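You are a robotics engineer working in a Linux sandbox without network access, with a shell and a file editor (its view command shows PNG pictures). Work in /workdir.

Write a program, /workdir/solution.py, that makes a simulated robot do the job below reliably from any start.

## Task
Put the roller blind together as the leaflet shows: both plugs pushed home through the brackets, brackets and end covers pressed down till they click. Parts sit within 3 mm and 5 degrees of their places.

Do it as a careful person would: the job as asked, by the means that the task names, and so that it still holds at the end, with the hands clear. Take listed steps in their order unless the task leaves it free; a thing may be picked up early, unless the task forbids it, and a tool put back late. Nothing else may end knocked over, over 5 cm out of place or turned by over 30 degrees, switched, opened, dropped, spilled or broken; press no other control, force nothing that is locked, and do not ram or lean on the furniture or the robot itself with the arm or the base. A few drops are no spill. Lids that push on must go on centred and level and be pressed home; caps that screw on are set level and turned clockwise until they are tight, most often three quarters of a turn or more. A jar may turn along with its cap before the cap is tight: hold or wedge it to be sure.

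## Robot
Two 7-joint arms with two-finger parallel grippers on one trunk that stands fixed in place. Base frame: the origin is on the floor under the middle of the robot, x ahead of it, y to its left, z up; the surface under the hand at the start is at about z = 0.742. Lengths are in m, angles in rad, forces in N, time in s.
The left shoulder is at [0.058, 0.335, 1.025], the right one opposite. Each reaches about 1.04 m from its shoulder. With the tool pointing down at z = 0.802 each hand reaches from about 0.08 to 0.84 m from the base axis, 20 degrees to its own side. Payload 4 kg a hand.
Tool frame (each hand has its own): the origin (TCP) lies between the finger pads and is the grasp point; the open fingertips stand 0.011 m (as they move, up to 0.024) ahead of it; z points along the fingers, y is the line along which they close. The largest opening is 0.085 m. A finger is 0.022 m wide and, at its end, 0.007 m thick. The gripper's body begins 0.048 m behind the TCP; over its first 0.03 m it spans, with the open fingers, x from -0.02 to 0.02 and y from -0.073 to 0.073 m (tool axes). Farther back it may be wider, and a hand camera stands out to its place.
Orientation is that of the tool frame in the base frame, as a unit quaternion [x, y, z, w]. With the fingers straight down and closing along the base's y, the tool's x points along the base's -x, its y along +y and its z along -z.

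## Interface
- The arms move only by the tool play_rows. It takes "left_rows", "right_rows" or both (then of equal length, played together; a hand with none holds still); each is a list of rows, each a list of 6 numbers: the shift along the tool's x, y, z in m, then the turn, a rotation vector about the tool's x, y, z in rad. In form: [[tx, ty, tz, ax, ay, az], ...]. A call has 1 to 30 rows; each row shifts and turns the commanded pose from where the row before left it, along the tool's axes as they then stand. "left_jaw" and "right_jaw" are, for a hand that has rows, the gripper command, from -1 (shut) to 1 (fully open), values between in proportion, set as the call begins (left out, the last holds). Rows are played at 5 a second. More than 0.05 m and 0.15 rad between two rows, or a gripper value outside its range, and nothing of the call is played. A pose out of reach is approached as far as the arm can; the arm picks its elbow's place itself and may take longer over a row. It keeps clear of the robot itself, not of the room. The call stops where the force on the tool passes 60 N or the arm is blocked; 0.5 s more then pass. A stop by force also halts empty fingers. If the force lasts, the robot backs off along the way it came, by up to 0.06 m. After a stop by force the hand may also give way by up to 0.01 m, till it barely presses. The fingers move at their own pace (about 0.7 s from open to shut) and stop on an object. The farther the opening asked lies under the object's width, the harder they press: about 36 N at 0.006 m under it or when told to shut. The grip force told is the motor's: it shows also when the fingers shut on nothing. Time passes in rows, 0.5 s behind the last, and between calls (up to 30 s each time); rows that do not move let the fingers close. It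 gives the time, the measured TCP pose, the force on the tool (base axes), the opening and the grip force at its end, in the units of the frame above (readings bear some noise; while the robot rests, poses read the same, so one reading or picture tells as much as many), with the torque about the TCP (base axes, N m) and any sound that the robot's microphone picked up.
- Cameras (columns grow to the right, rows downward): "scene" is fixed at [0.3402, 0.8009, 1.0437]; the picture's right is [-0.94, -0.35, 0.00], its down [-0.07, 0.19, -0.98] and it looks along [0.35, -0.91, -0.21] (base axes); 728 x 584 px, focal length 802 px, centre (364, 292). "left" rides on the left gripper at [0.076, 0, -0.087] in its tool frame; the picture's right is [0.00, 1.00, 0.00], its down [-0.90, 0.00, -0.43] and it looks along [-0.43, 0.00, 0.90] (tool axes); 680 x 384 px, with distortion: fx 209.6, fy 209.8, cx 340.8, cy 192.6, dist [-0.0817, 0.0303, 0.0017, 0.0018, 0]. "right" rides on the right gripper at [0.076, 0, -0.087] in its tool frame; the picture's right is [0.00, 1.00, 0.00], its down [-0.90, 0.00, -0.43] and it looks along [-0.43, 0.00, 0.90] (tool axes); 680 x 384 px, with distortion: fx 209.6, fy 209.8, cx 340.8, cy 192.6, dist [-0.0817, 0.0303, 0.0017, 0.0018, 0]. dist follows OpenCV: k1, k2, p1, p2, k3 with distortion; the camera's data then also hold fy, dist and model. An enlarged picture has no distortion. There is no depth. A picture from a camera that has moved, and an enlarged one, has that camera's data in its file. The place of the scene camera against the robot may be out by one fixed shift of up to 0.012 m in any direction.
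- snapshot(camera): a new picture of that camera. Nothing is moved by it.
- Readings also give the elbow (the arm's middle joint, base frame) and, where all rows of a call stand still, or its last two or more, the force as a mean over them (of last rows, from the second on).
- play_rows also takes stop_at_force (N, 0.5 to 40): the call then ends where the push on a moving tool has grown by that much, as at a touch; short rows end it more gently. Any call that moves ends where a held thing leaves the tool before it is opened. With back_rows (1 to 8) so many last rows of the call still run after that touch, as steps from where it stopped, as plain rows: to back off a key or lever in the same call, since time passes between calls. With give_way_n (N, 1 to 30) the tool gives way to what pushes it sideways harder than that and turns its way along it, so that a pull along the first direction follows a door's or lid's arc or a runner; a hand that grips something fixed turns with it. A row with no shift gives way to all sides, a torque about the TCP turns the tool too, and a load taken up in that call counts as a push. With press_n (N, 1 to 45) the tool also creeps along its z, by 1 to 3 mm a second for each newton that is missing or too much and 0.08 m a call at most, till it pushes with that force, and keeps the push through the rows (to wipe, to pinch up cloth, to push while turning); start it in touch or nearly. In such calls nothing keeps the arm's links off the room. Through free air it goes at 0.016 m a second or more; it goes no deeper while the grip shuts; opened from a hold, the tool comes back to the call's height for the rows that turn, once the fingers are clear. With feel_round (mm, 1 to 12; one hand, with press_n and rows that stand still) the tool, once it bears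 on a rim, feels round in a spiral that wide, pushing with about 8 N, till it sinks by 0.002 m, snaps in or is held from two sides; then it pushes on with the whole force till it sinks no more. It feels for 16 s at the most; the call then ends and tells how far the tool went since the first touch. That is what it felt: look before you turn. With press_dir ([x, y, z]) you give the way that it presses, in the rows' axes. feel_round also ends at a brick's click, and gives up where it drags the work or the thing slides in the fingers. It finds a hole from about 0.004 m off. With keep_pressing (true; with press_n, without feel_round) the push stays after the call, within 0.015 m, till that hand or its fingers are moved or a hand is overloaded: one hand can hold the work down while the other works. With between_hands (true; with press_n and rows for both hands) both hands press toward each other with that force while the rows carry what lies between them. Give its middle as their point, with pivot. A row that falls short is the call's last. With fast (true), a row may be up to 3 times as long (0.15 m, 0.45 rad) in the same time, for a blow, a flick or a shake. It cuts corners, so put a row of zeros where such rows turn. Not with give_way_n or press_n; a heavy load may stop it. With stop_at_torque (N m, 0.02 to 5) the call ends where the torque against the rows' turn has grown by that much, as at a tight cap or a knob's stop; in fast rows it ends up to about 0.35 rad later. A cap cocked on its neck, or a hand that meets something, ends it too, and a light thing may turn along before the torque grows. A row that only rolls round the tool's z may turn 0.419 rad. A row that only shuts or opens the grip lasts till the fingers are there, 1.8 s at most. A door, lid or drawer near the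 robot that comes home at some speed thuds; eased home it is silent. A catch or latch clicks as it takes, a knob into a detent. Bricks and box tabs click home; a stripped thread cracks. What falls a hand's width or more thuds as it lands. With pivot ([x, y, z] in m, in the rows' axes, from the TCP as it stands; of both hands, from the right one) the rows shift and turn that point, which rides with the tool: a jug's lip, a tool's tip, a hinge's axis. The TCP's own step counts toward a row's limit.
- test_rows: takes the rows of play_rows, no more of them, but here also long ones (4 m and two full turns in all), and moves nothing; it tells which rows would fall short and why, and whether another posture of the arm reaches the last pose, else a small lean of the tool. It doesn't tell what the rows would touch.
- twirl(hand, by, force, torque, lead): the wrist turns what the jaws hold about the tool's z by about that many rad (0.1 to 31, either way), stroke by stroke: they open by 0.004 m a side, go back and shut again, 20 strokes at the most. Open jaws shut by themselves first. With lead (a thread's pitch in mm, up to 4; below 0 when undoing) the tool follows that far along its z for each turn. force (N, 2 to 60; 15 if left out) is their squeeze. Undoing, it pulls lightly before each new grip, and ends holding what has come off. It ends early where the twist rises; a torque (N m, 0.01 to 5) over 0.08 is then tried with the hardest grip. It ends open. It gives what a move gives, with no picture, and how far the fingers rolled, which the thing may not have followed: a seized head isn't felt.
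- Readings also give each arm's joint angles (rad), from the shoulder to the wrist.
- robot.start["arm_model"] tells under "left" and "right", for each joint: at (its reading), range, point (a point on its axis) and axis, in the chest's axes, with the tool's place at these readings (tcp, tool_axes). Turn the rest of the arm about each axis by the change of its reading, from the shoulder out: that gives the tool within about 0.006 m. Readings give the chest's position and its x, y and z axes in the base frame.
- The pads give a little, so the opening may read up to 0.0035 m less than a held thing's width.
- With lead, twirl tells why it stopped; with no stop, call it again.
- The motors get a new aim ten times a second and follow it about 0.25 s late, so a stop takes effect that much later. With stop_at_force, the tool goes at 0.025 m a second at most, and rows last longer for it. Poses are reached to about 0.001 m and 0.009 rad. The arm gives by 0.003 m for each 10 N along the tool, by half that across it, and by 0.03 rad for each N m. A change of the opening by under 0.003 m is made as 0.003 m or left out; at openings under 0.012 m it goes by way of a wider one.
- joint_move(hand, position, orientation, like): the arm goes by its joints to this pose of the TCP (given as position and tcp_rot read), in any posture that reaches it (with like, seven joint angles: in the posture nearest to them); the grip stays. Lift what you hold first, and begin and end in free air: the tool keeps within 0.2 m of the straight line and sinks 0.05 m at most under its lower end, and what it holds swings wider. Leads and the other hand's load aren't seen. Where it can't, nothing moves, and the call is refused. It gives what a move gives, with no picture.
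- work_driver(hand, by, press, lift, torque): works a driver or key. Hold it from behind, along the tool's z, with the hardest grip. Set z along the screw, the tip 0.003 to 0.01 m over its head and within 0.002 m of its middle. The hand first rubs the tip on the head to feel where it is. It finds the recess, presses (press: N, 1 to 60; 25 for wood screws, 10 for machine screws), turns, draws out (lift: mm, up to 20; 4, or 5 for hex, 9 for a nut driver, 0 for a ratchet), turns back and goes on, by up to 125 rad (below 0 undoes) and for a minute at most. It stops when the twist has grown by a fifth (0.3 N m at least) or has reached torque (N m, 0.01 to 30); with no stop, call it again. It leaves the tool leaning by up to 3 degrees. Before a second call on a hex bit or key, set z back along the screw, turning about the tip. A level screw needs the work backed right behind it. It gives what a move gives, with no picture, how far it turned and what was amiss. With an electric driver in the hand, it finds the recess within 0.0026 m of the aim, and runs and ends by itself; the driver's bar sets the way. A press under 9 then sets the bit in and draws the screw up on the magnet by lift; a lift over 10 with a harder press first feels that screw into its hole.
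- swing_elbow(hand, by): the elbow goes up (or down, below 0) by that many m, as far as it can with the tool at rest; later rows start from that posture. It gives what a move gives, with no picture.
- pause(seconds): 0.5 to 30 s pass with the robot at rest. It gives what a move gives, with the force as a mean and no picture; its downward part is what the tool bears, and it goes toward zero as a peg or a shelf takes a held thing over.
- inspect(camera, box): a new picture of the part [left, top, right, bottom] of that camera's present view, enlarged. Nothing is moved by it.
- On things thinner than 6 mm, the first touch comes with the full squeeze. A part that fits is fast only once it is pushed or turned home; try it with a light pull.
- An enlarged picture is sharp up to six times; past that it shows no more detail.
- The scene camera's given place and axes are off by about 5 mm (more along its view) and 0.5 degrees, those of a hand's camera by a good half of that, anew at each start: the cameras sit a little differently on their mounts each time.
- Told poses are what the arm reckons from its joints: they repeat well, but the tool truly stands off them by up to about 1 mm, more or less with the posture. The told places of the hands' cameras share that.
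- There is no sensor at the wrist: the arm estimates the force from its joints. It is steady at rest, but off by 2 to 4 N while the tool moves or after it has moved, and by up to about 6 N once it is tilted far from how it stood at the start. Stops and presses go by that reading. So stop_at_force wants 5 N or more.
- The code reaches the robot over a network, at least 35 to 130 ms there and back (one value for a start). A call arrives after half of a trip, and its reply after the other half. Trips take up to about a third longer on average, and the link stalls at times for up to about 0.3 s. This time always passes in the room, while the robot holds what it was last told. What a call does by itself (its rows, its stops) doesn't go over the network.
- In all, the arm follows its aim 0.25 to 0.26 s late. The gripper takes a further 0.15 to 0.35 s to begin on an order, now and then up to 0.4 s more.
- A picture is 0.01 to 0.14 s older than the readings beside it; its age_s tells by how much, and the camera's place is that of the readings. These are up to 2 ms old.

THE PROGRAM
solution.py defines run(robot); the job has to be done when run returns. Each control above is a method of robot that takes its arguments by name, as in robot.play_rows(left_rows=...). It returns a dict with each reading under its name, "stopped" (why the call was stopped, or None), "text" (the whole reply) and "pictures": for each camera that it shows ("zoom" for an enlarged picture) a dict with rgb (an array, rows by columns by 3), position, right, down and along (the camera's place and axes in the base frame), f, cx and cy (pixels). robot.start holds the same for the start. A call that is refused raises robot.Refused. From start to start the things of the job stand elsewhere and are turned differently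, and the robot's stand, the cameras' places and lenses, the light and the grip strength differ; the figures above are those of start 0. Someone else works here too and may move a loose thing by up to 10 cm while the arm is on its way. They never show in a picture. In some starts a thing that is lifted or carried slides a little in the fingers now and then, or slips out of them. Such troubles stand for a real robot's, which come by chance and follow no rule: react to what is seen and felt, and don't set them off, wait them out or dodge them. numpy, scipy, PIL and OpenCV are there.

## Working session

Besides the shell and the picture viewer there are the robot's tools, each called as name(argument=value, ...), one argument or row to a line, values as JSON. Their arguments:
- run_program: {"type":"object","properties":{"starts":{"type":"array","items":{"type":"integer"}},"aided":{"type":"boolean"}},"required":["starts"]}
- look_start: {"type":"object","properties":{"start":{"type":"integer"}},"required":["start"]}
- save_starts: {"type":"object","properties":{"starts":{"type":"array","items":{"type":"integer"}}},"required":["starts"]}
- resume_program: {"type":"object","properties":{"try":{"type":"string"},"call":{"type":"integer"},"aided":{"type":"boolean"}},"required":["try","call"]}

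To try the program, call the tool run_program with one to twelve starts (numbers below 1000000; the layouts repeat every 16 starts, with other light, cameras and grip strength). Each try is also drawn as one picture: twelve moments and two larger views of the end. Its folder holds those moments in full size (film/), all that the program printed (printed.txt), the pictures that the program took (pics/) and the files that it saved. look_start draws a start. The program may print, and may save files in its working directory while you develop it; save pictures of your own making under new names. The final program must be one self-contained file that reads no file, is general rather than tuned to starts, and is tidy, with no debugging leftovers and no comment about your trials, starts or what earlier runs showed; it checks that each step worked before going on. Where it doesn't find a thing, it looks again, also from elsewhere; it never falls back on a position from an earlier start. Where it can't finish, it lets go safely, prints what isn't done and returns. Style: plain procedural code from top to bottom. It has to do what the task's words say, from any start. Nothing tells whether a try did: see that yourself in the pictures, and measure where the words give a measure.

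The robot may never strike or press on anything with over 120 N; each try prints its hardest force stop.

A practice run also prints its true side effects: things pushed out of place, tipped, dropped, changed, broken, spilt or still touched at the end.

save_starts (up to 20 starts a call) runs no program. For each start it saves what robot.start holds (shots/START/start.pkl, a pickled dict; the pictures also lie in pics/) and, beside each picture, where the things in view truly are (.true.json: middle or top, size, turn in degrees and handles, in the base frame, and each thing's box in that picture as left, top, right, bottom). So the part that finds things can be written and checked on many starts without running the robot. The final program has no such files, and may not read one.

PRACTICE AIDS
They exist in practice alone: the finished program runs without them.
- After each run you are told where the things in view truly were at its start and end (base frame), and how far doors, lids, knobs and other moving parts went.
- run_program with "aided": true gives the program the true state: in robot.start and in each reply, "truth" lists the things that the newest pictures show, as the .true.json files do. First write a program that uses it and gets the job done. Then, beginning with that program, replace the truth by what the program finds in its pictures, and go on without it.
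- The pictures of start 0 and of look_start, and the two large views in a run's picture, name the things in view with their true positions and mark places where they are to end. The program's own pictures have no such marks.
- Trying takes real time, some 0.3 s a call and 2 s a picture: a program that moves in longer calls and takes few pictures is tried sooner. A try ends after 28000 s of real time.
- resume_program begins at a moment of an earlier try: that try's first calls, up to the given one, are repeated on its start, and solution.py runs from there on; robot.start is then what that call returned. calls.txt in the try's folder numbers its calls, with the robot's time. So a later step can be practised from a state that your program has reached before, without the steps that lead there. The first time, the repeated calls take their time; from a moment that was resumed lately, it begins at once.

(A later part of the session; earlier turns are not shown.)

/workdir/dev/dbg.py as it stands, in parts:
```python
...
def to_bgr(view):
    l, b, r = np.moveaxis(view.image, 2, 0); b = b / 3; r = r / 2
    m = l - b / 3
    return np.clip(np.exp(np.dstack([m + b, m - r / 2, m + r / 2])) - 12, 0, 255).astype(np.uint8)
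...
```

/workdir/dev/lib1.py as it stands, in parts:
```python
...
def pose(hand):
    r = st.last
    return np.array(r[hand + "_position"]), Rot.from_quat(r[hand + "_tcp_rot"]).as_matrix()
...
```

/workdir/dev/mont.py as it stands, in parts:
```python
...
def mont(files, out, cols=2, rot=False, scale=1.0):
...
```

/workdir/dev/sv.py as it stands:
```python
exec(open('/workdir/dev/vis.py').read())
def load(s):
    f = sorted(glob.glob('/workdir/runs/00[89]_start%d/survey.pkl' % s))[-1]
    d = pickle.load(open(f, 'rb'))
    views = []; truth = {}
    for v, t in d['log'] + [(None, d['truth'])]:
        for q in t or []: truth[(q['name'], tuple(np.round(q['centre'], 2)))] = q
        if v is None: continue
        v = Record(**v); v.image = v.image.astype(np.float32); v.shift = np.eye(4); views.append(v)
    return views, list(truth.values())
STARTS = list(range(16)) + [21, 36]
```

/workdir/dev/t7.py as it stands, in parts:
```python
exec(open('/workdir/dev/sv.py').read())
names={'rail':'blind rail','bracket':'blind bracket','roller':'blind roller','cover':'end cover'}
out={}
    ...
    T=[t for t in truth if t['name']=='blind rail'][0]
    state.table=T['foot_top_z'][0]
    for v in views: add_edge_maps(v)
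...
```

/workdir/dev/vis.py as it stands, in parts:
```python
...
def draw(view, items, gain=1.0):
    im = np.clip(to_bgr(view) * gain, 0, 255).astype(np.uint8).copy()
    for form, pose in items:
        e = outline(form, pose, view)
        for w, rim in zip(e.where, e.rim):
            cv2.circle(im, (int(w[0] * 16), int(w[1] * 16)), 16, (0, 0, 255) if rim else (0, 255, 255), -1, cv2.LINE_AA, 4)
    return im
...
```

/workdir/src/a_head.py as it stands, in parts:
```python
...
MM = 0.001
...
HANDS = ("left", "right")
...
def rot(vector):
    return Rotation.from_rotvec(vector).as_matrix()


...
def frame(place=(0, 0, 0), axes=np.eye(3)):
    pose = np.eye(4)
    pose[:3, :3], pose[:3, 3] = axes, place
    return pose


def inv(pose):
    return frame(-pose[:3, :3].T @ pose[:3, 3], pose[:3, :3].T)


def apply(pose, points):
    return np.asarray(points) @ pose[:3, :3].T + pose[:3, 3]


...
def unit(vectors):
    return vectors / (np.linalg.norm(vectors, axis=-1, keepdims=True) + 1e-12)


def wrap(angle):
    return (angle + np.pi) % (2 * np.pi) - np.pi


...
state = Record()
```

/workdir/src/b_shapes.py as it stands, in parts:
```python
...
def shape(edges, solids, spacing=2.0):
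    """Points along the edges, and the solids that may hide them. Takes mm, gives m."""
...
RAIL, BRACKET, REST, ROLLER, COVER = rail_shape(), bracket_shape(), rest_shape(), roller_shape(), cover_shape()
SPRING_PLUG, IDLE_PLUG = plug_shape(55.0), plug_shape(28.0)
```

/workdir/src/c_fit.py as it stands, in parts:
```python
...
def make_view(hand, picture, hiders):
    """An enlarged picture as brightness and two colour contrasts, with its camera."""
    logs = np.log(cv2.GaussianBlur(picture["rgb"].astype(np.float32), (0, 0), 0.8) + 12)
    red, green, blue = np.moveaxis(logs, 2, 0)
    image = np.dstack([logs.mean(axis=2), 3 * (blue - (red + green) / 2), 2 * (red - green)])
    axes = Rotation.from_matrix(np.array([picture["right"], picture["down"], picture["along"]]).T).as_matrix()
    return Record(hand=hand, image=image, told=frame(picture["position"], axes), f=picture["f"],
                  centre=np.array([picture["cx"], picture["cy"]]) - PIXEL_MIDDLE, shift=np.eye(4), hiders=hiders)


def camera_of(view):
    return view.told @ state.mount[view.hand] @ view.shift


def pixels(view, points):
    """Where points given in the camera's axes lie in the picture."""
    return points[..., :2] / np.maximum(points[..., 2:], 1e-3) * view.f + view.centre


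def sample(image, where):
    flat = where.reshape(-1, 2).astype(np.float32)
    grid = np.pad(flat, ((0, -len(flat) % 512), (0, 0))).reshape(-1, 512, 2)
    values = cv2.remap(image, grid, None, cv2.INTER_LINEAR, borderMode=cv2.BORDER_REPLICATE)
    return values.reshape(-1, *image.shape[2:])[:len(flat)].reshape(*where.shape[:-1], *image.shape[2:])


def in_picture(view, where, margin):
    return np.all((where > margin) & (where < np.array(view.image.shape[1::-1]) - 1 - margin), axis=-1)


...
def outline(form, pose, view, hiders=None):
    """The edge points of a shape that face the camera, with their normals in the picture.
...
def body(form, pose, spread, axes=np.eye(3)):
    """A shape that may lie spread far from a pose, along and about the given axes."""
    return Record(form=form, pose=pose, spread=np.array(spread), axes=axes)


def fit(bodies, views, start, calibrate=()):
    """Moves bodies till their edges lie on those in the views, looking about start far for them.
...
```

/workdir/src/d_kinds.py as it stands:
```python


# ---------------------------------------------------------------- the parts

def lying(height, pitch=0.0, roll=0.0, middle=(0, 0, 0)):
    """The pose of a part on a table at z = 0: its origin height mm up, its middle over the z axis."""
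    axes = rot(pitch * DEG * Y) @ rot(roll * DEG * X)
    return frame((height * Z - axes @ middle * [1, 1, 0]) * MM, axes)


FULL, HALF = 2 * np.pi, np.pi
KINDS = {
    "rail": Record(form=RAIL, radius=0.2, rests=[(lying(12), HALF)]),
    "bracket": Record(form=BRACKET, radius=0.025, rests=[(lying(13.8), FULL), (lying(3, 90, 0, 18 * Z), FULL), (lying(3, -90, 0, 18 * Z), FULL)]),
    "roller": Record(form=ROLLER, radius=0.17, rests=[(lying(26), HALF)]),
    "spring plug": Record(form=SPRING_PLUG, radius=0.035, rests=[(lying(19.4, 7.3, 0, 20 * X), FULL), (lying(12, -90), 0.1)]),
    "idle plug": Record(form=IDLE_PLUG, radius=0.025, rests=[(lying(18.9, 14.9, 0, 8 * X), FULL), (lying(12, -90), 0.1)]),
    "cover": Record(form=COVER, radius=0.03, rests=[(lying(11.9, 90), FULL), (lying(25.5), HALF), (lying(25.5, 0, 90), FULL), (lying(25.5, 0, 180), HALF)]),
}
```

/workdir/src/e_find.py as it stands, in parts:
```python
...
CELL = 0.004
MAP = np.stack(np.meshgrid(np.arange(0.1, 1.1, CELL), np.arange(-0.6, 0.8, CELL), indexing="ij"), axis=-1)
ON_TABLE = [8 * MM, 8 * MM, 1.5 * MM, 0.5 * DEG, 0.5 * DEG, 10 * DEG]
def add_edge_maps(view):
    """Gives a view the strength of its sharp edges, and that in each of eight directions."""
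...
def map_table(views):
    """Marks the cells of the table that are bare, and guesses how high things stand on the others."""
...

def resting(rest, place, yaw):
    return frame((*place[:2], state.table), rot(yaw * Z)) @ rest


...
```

View /workdir/dev/m.png

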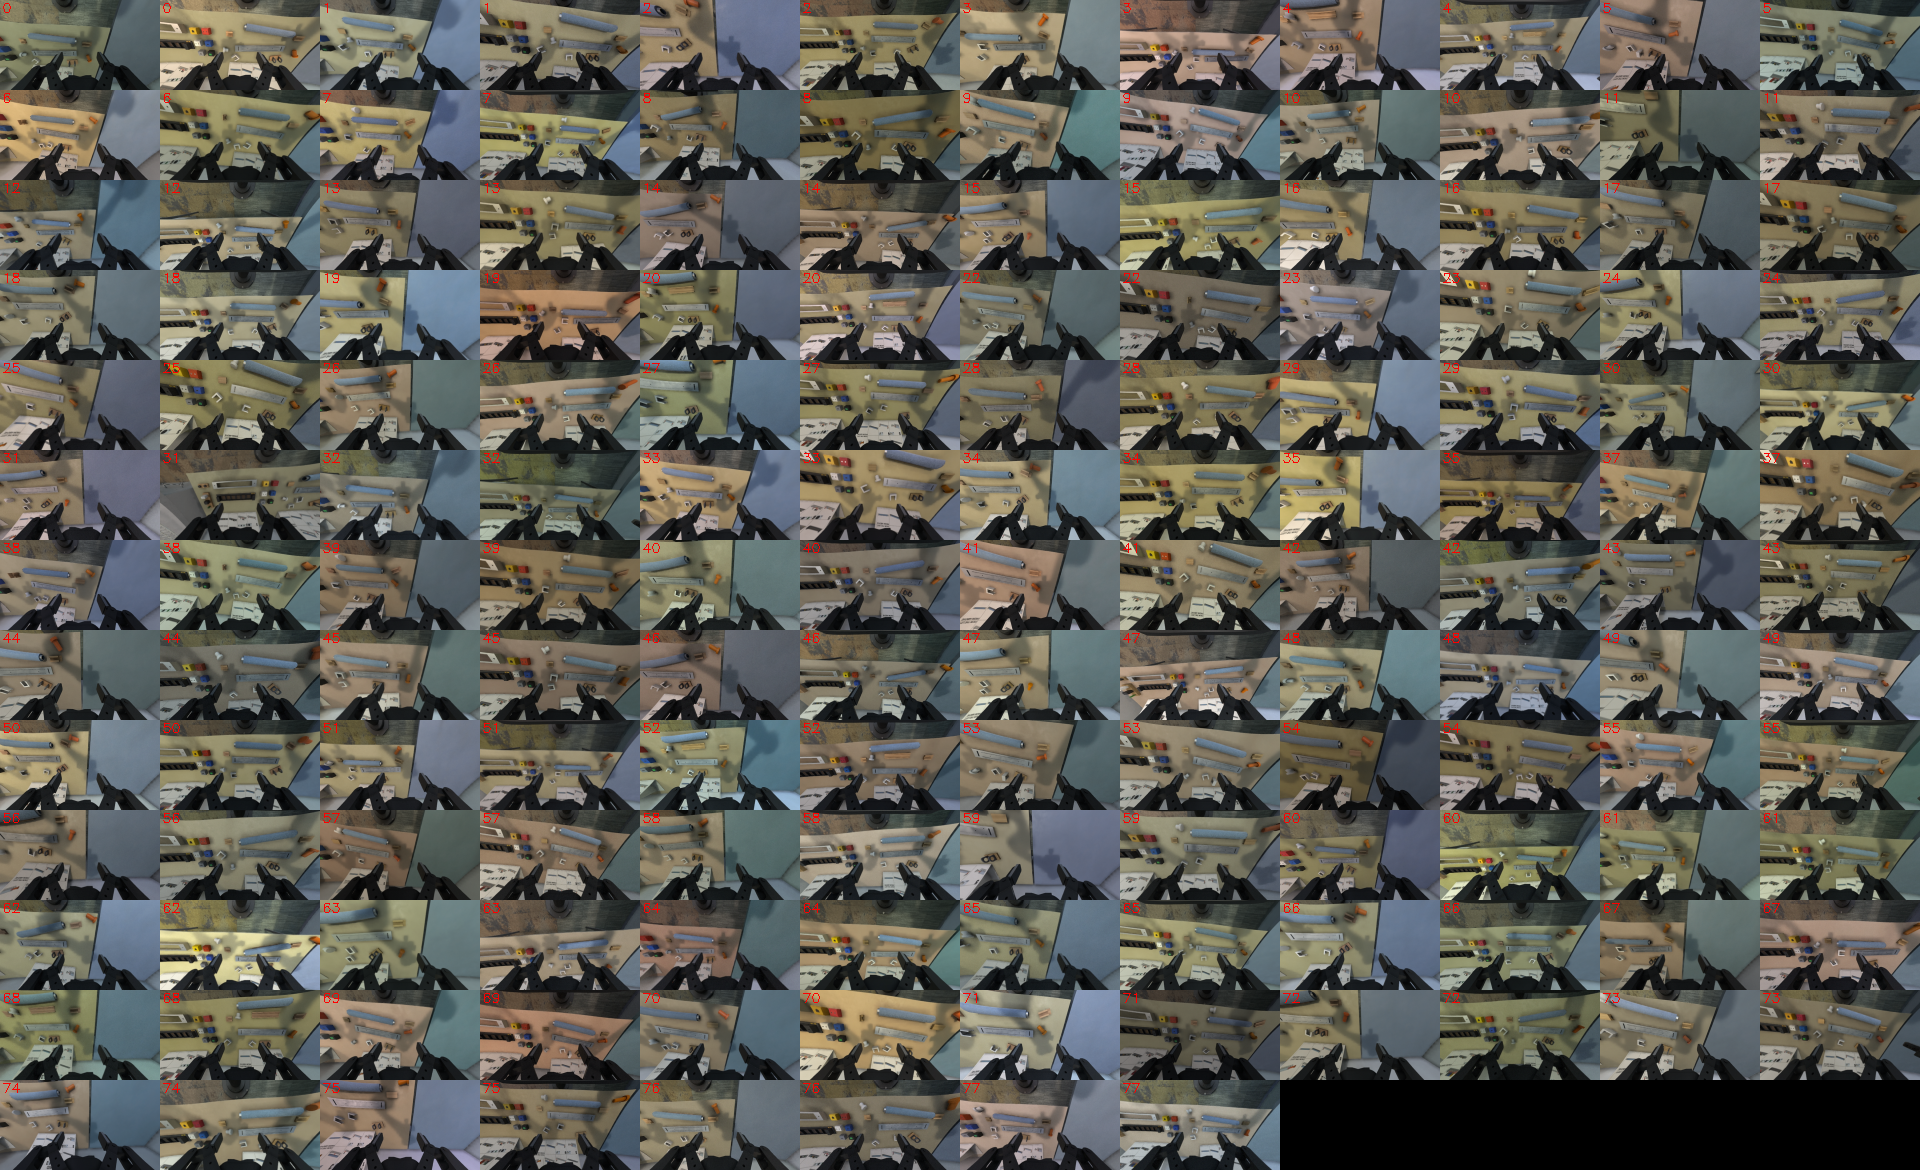

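```bash
cd /workdir; python3 - <<'EOF'
s=open('src/c_fit.py').read()
s=s.replace('''    logs = np.log(cv2.GaussianBlur(picture["rgb"].astype(np.float32), (0, 0), 0.8) + 12)
''','''    level = np.float32(state.lens[hand]["rgb"].mean())
    logs = np.log(cv2.GaussianBlur(picture["rgb"].astype(np.float32), (0, 0), 0.8 if level > 30 else 1.2) * 95 / level + 12)
''')
open('src/c_fit.py','w').write(s)
s=open('dev/sv.py').read()
s=s.replace("    return views,","""    d0 = os.path.dirname(f); zs = sorted(glob.glob(d0 + '/pics/*zoom.png'))
    state.lens = {h: dict(rgb=cv2.imread(d0 + '/pics/000_%s.png' % h)) for h in HANDS}
    for v, z in zip(views, zs):
        v.image = make_view(v.hand, dict(rgb=cv2.imread(z)[:, :, ::-1], right=X, down=Y, along=Z, position=X, f=1, cx=0, cy=0), []).image
    return views,""").replace("def load","import os\ndef load")
open('dev/sv.py','w').write(s)
s=open('src/d_kinds.py').read()
i=s.index('FULL, HALF')
s=s[:i]+'''FULL, HALF = 2 * np.pi, np.pi
GREY, DARK = [(-0.9, 2), (0.05, 9), (-0.7, 0.15)], [(-9, -0.4), (0.12, 9), (-0.7, 0.15)]
BLUE, ORANGE = [(-1.2, 1), (0.4, 9), (-9, 0.05)], [(-1.5, 0.5), (-9, -0.5), (0.3, 9)]
KINDS = {
    "rail": Record(form=RAIL, radius=0.2, colour=GREY, rests=[(lying(12), HALF)]),
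    "bracket": Record(form=BRACKET, radius=0.025, colour=DARK,
                      rests=[(lying(13.8), FULL), (lying(3, 90, 0, 18 * Z), FULL), (lying(3, -90, 0, 18 * Z), FULL)]),
    "roller": Record(form=ROLLER, radius=0.17, colour=BLUE, rests=[(lying(26), HALF)]),
    "spring plug": Record(form=SPRING_PLUG, radius=0.035, colour=ORANGE, rests=[(lying(19.4, 7.3, 0, 20 * X), FULL), (lying(12, -90), 0.1)]),
    "idle plug": Record(form=IDLE_PLUG, radius=0.025, colour=GREY, rests=[(lying(18.9, 14.9, 0, 8 * X), FULL), (lying(12, -90), 0.1)]),
    "cover": Record(form=COVER, radius=0.03, colour=GREY,
                    rests=[(lying(11.9, 90), FULL), (lying(25.5), HALF), (lying(25.5, 0, 90), FULL), (lying(25.5, 0, 180), HALF)]),
}
'''
open('src/d_kinds.py','w').write(s)

s=open('src/e_find.py').read()
i=s.index('def resting')
s=s[:i].rstrip()+'''
    for hand in {view.hand for view in views}:
        spots = [(view, pixels(view, apply(inv(camera_of(view)), points[state.room > 0.01]))) for view in views if view.hand == hand]
        state.table_colour[hand] = np.median(np.vstack([sample(view.image, where[in_picture(view, where, 3)]) for view, where in spots]), axis=0)


def coloured(kind, view):
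    """Where a view has a kind's colour, which is given against the table's."""
    low, high = np.transpose(kind.colour)
    contrast = cv2.blur(view.image, (3, 3)) - state.table_colour[view.hand]
    return np.all((contrast > low) & (contrast < high), axis=2).astype(np.float32)


def colour_share(kind, pose, views):
    """How much of a part's outline has its colour just inside."""
    inner = kind.form.points - 2 * MM * unit(kind.form.first + kind.form.second)
    found = [sample(coloured(kind, view), pixels(view, apply(inv(camera_of(view)) @ pose, inner[index])))
             for view in views if len(index := outline(kind.form, pose, view, view.hiders).index)]
    return np.concatenate(found).mean() if found else 0.0


def resting(rest, place, yaw):
    return frame((*place[:2], state.table), rot(yaw * Z)) @ rest


def candidates(kind, rest, turn, views, count):
    """The poses of a resting part that meet most edges of its colour in the views."""
    every = 1 if kind.radius < 0.1 else 3
    places = MAP[::every, ::every][ndimage.binary_dilation(state.covered, iterations=2)[::every, ::every]]
    yaws = np.linspace(0, turn, int(np.ceil(turn * kind.radius / (1.4 * every * CELL))), endpoint=False)
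    matched, shown = np.zeros((2, len(yaws), len(places)))
    tiles = np.unique(np.floor(places / 0.16), axis=0, return_inverse=True)[1].ravel()
    middles = np.c_[places, np.full(len(places), state.table + apply(rest, kind.form.points)[:, 2].mean())]
    masks = [cv2.morphologyEx(coloured(kind, view), cv2.MORPH_OPEN, np.ones((4, 4))) for view in views]
    spots = [pixels(view, apply(inv(camera_of(view)), middles)) for view in views]
    likely = np.any([in_picture(view, where, 0) & (sample(cv2.blur(mask, (41, 41)), where) > 0.1)
                     for view, where, mask in zip(views, spots, masks)], axis=0)
    for view, where, mask in zip(views, spots, masks):
        to_camera = inv(camera_of(view))
        size = int(every * CELL * view.f / 0.7) * 2 + 1
        edges = view.directed * (0.2 + 0.8 * cv2.dilate(mask, np.ones((7, 7))))
        edges = np.array([cv2.blur(cv2.dilate(plane, np.ones((size, size))), (3, 3)) for plane in edges])
        edges = np.pad(edges, ((0, 0), (1, 1), (1, 1)), constant_values=-1e-6)
        near = likely & in_picture(view, where, -0.7 * kind.radius * view.f / 0.35)
        for tile in np.unique(tiles[near]):
            members = np.flatnonzero(near & (tiles == tile))
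            middle = places[members].mean(axis=0)
            offsets = ((places[members] - middle) @ to_camera[:3, :2].T).astype(np.float32)
            for k, yaw in enumerate(yaws):
                edge = outline(kind.form, resting(rest, middle, yaw), view)
                crosswise = 1 + (every > 1) * 4 * np.abs(kind.form.tangents[edge.index, 1])
                weights = np.cumsum(edge.lengths * np.where(edge.rim, 1, 0.4) * crosswise)
                picks = np.searchsorted(weights, (np.arange(48) + 0.5) / 48 * weights[-1])
                spot = pixels(view, edge.seen[picks, None].astype(np.float32) + offsets) + 1.5
                column, row = np.moveaxis(np.clip(spot, 0, np.array(edges.shape[:0:-1]) - 1).astype(int), 2, 0)
                direction = np.round(np.arctan2(*edge.normals[picks].T[::-1]) * 8 / np.pi).astype(int) % 8
                values = edges[direction[:, None], row, column]
                matched[k, members] += values.mean(axis=0)
                shown[k, members] += (values > -1e-7).mean(axis=0)
    scores, poses = matched / (shown + 0.15), []
    for _ in range(count):
        k, j = np.unravel_index(scores.argmax(), scores.shape)
        poses.append((resting(rest, places[j], yaws[k]), scores[k, j]))
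        scores[np.ix_(np.abs(wrap((yaws - yaws[k]) * FULL / turn)) * turn / FULL < 0.5, np.linalg.norm(places - places[j], axis=1) < 0.015 * every)] = 0
    return poses
'''
open('src/e_find.py','w').write(s)
EOF
cat > dev/t6.py <<'EOF'
exec(open('/workdir/dev/sv.py').read())
import time
names={'rail':'blind rail','bracket':'blind bracket','roller':'blind roller','cover':'end cover'}
state.table_colour={}
def report(name,res,P,k):
    mid=(k.form.points.max(0)+k.form.points.min(0))/2
    rows=[]
    for b,sc in sorted(res,key=lambda r:-r[0].share*colour_share(k,r[0].pose,views)):
        c=apply(b.pose,mid)
        if any(np.linalg.norm(c-r[0])<.025 for r in rows): continue
        rows.append((c,b.share,colour_share(k,b.pose,views),sc,np.linalg.norm(P-c,axis=1).min()<.013))
    n=2 if name in('bracket','cover') else 1
    good=[r for r in rows if r[4]]; bad=[r for r in rows if not r[4]]
    return '%s %s|%s'%(name[:4]+('' if len(good)==n else ' MISSING'),','.join('%.0f*%.0f'%(100*r[1],100*r[2]) for r in good),','.join('%.0f*%.0f'%(100*r[1],100*r[2]) for r in bad[:1]))
for s in map(int,sys.argv[1:]):
    views,truth=load(s); state.mount = {h: np.eye(4) for h in HANDS}
    T=[t for t in truth if t['name']=='blind rail'][0]
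    state.table=0.742; t0=time.time()
    for v in views: add_edge_maps(v)
    map_table(views)
    k=KINDS['rail']
    c=candidates(k,*k.rests[0],views,4)
    res=[(fit([body(RAIL,p,[.02,.02,.015,.001,.001,.1])],views,12*MM),sc) for p,sc in c]
    line=[report('rail',res,np.array([T['centre']]),k)]
    b=max(res,key=lambda r:r[0].share)[0]
    b=fit([body(RAIL,b.pose,[.02,.02,.015,.001,.001,.1])],views,3*MM,HANDS)
    state.table=b.pose[2,3]-.012; map_table(views)
    for name,k in list(KINDS.items())[1:]:
      res=[]
      for rest,turn in k.rests[:2 if name=='cover' else 1]:
        c=candidates(k,rest,turn,views,10 if name in('bracket','cover') else 5)
        res+=[(fit([body(k.form,p,np.array(ON_TABLE)*[1,1,2,1,1,1])],views,(4 if k.radius<.1 else 10)*MM),sc) for p,sc in c]
      line.append(report(name,res,np.array([t['centre'] for t in truth if t['name']==names.get(name,name)]),k))
    print(s,'%.0fs'%(time.time()-t0),'dz %.1f'%(1e3*(state.table-T['foot_top_z'][0])),'  '.join(line),flush=True)
EOF
(python3 dev/t6.py 0 1 2 3 4 5 6 7 21 > /tmp/a.txt 2>&1 & python3 dev/t6.py 8 9 10 11 12 13 14 15 36 > /tmp/b.txt 2>&1; wait); cat /tmp/a.txt /tmp/b.txt
```

```text
0 26s dz -3.8 rail 77*92|64*100  brac 70*56,70*56|67*100  roll 91*94|70*75  spri 77*100|47*86  idle 83*100|49*95  cove 89*100,90*97|54*99
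1 27s dz 1.3 rail 79*96|59*91  brac 66*72,55*81|77*100  roll 90*90|52*95  spri 76*100|42*83  idle 81*100|52*72  cove 94*97,89*93|74*100
2 25s dz 3.3 rail 71*99|62*100  brac MISSING |73*100  roll 91*98|70*91  spri 74*100|  idle 81*100|57*100  cove 90*95,86*98|58*100
3 23s dz -6.6 rail 71*80|52*75  brac 66*89,69*82|71*79  roll 91*97|51*99  spri 67*99|37*82  idle 79*100|53*99  cove MISSING 69*88|54*90
4 27s dz 4.0 rail 75*99|46*99  brac MISSING |71*80  roll 94*96|67*100  spri 79*100|  idle 82*100|55*100  cove 90*99,89*100|69*100
5 25s dz 0.4 rail 70*70|50*100  brac 69*78,67*76|87*100  roll 92*78|40*95  spri 81*100|41*80  idle 80*100|52*96  cove 91*96,83*96|74*89
6 21s dz -0.3 rail 77*100|50*90  brac 68*81,60*71|62*97  roll 91*99|42*90  spri 72*94|40*72  idle 76*100|42*89  cove 86*94,50*93|39*100
7 27s dz 8.7 rail 76*93|60*84  brac 61*78,46*73|52*100  roll 89*91|39*99  spri 73*99|39*79  idle 77*100|48*95  cove 89*92,58*84|68*87
21 22s dz 4.9 rail 75*84|67*79  brac MISSING |74*100  roll 85*86|63*99  spri MISSING |44*70  idle 79*100|50*86  cove 89*99,76*94|73*99
8 27s dz -2.6 rail 74*91|60*83  brac 71*87,65*93|81*100  roll 91*100|74*92  spri 64*100|  idle 79*100|51*82  cove 92*99,88*99|59*100
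9 25s dz 2.3 rail 67*89|42*68  brac 61*74,49*63|66*84  roll 91*97|70*93  spri 75*100|55*99  idle 76*100|62*97  cove 90*99,92*94|58*100
10 26s dz 3.6 rail 86*83|63*83  brac 81*99,73*90|67*85  roll 90*94|32*62  spri 80*100|37*78  idle 85*100|52*100  cove 88*99,87*98|57*99
11 25s dz -3.1 rail 71*87|34*99  brac MISSING |93*96  roll 90*95|50*68  spri 89*99|57*84  idle 78*100|45*100  cove 84*90,83*87|56*99
12 24s dz -0.1 rail 71*100|59*88  brac 63*81,58*74|84*79  roll 90*91|55*99  spri 59*100|57*83  idle 83*100|45*89  cove 92*100,91*96|61*98
13 22s dz -0.2 rail 74*96|56*88  brac 70*67,68*62|57*100  roll 91*97|47*84  spri 78*100|49*74  idle 77*100|47*82  cove 89*100,80*95|61*89
14 24s dz 5.2 rail 73*95|54*98  brac MISSING 61*69|57*92  roll 91*96|72*78  spri 71*100|40*83  idle 82*100|50*96  cove 92*91,52*76|63*90
15 27s dz -4.3 rail 81*93|53*90  brac 68*91,65*90|39*98  roll 89*95|80*100  spri 79*98|49*38  idle 73*100|55*100  cove 91*99,90*99|59*100
36 27s dz 4.7 rail 74*100|57*87  brac MISSING 66*57|49*81  roll 94*94|56*77  spri 76*100|53*64  idle 83*100|65*100  cove 88*100,88*99|68*100
```

```bash
cd /workdir; cat > dev/t8.py <<'EOF'
exec(open('/workdir/dev/sv.py').read())
gt=pickle.load(open('/workdir/dev/gt.pkl','rb')); state.table_colour={}
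ims=[]
for s,name in [(2,'bracket'),(4,'bracket'),(11,'bracket'),(14,'bracket'),(21,'bracket'),(21,'spring plug')]:
    views,truth=load(s); state.mount=gt[s]['mount']; state.table=gt[s]['table']
    for v in views: add_edge_maps(v)
    map_table(views); k=KINDS[name]
    ps=[p for p,_ in gt[s]['poses'][name]]
    c=np.mean([p[:3,3] for p in ps],0)+.02*Z
    vs=sorted(views,key=lambda v:np.abs((pixels(v,apply(inv(camera_of(v)),c))-[340,192])/[340,192]).max())[:2]
    for v in vs:
        w=pixels(v,apply(inv(camera_of(v)),c)).astype(int); x=int(np.clip(w[0]-80,0,520)); y=int(np.clip(w[1]-60,0,265))
        a=to_bgr(v); m=np.dstack([coloured(k,v)*255]*3).astype(np.uint8); d=draw(v,[(k.form,p) for p in ps])
        ims+= [i[y:y+120,x:x+160] for i in (a,m,d)]
mont(ims,'/workdir/dev/m.png',6,scale=2)
EOF
python3 dev/t8.py
```

```text
(no output)
```

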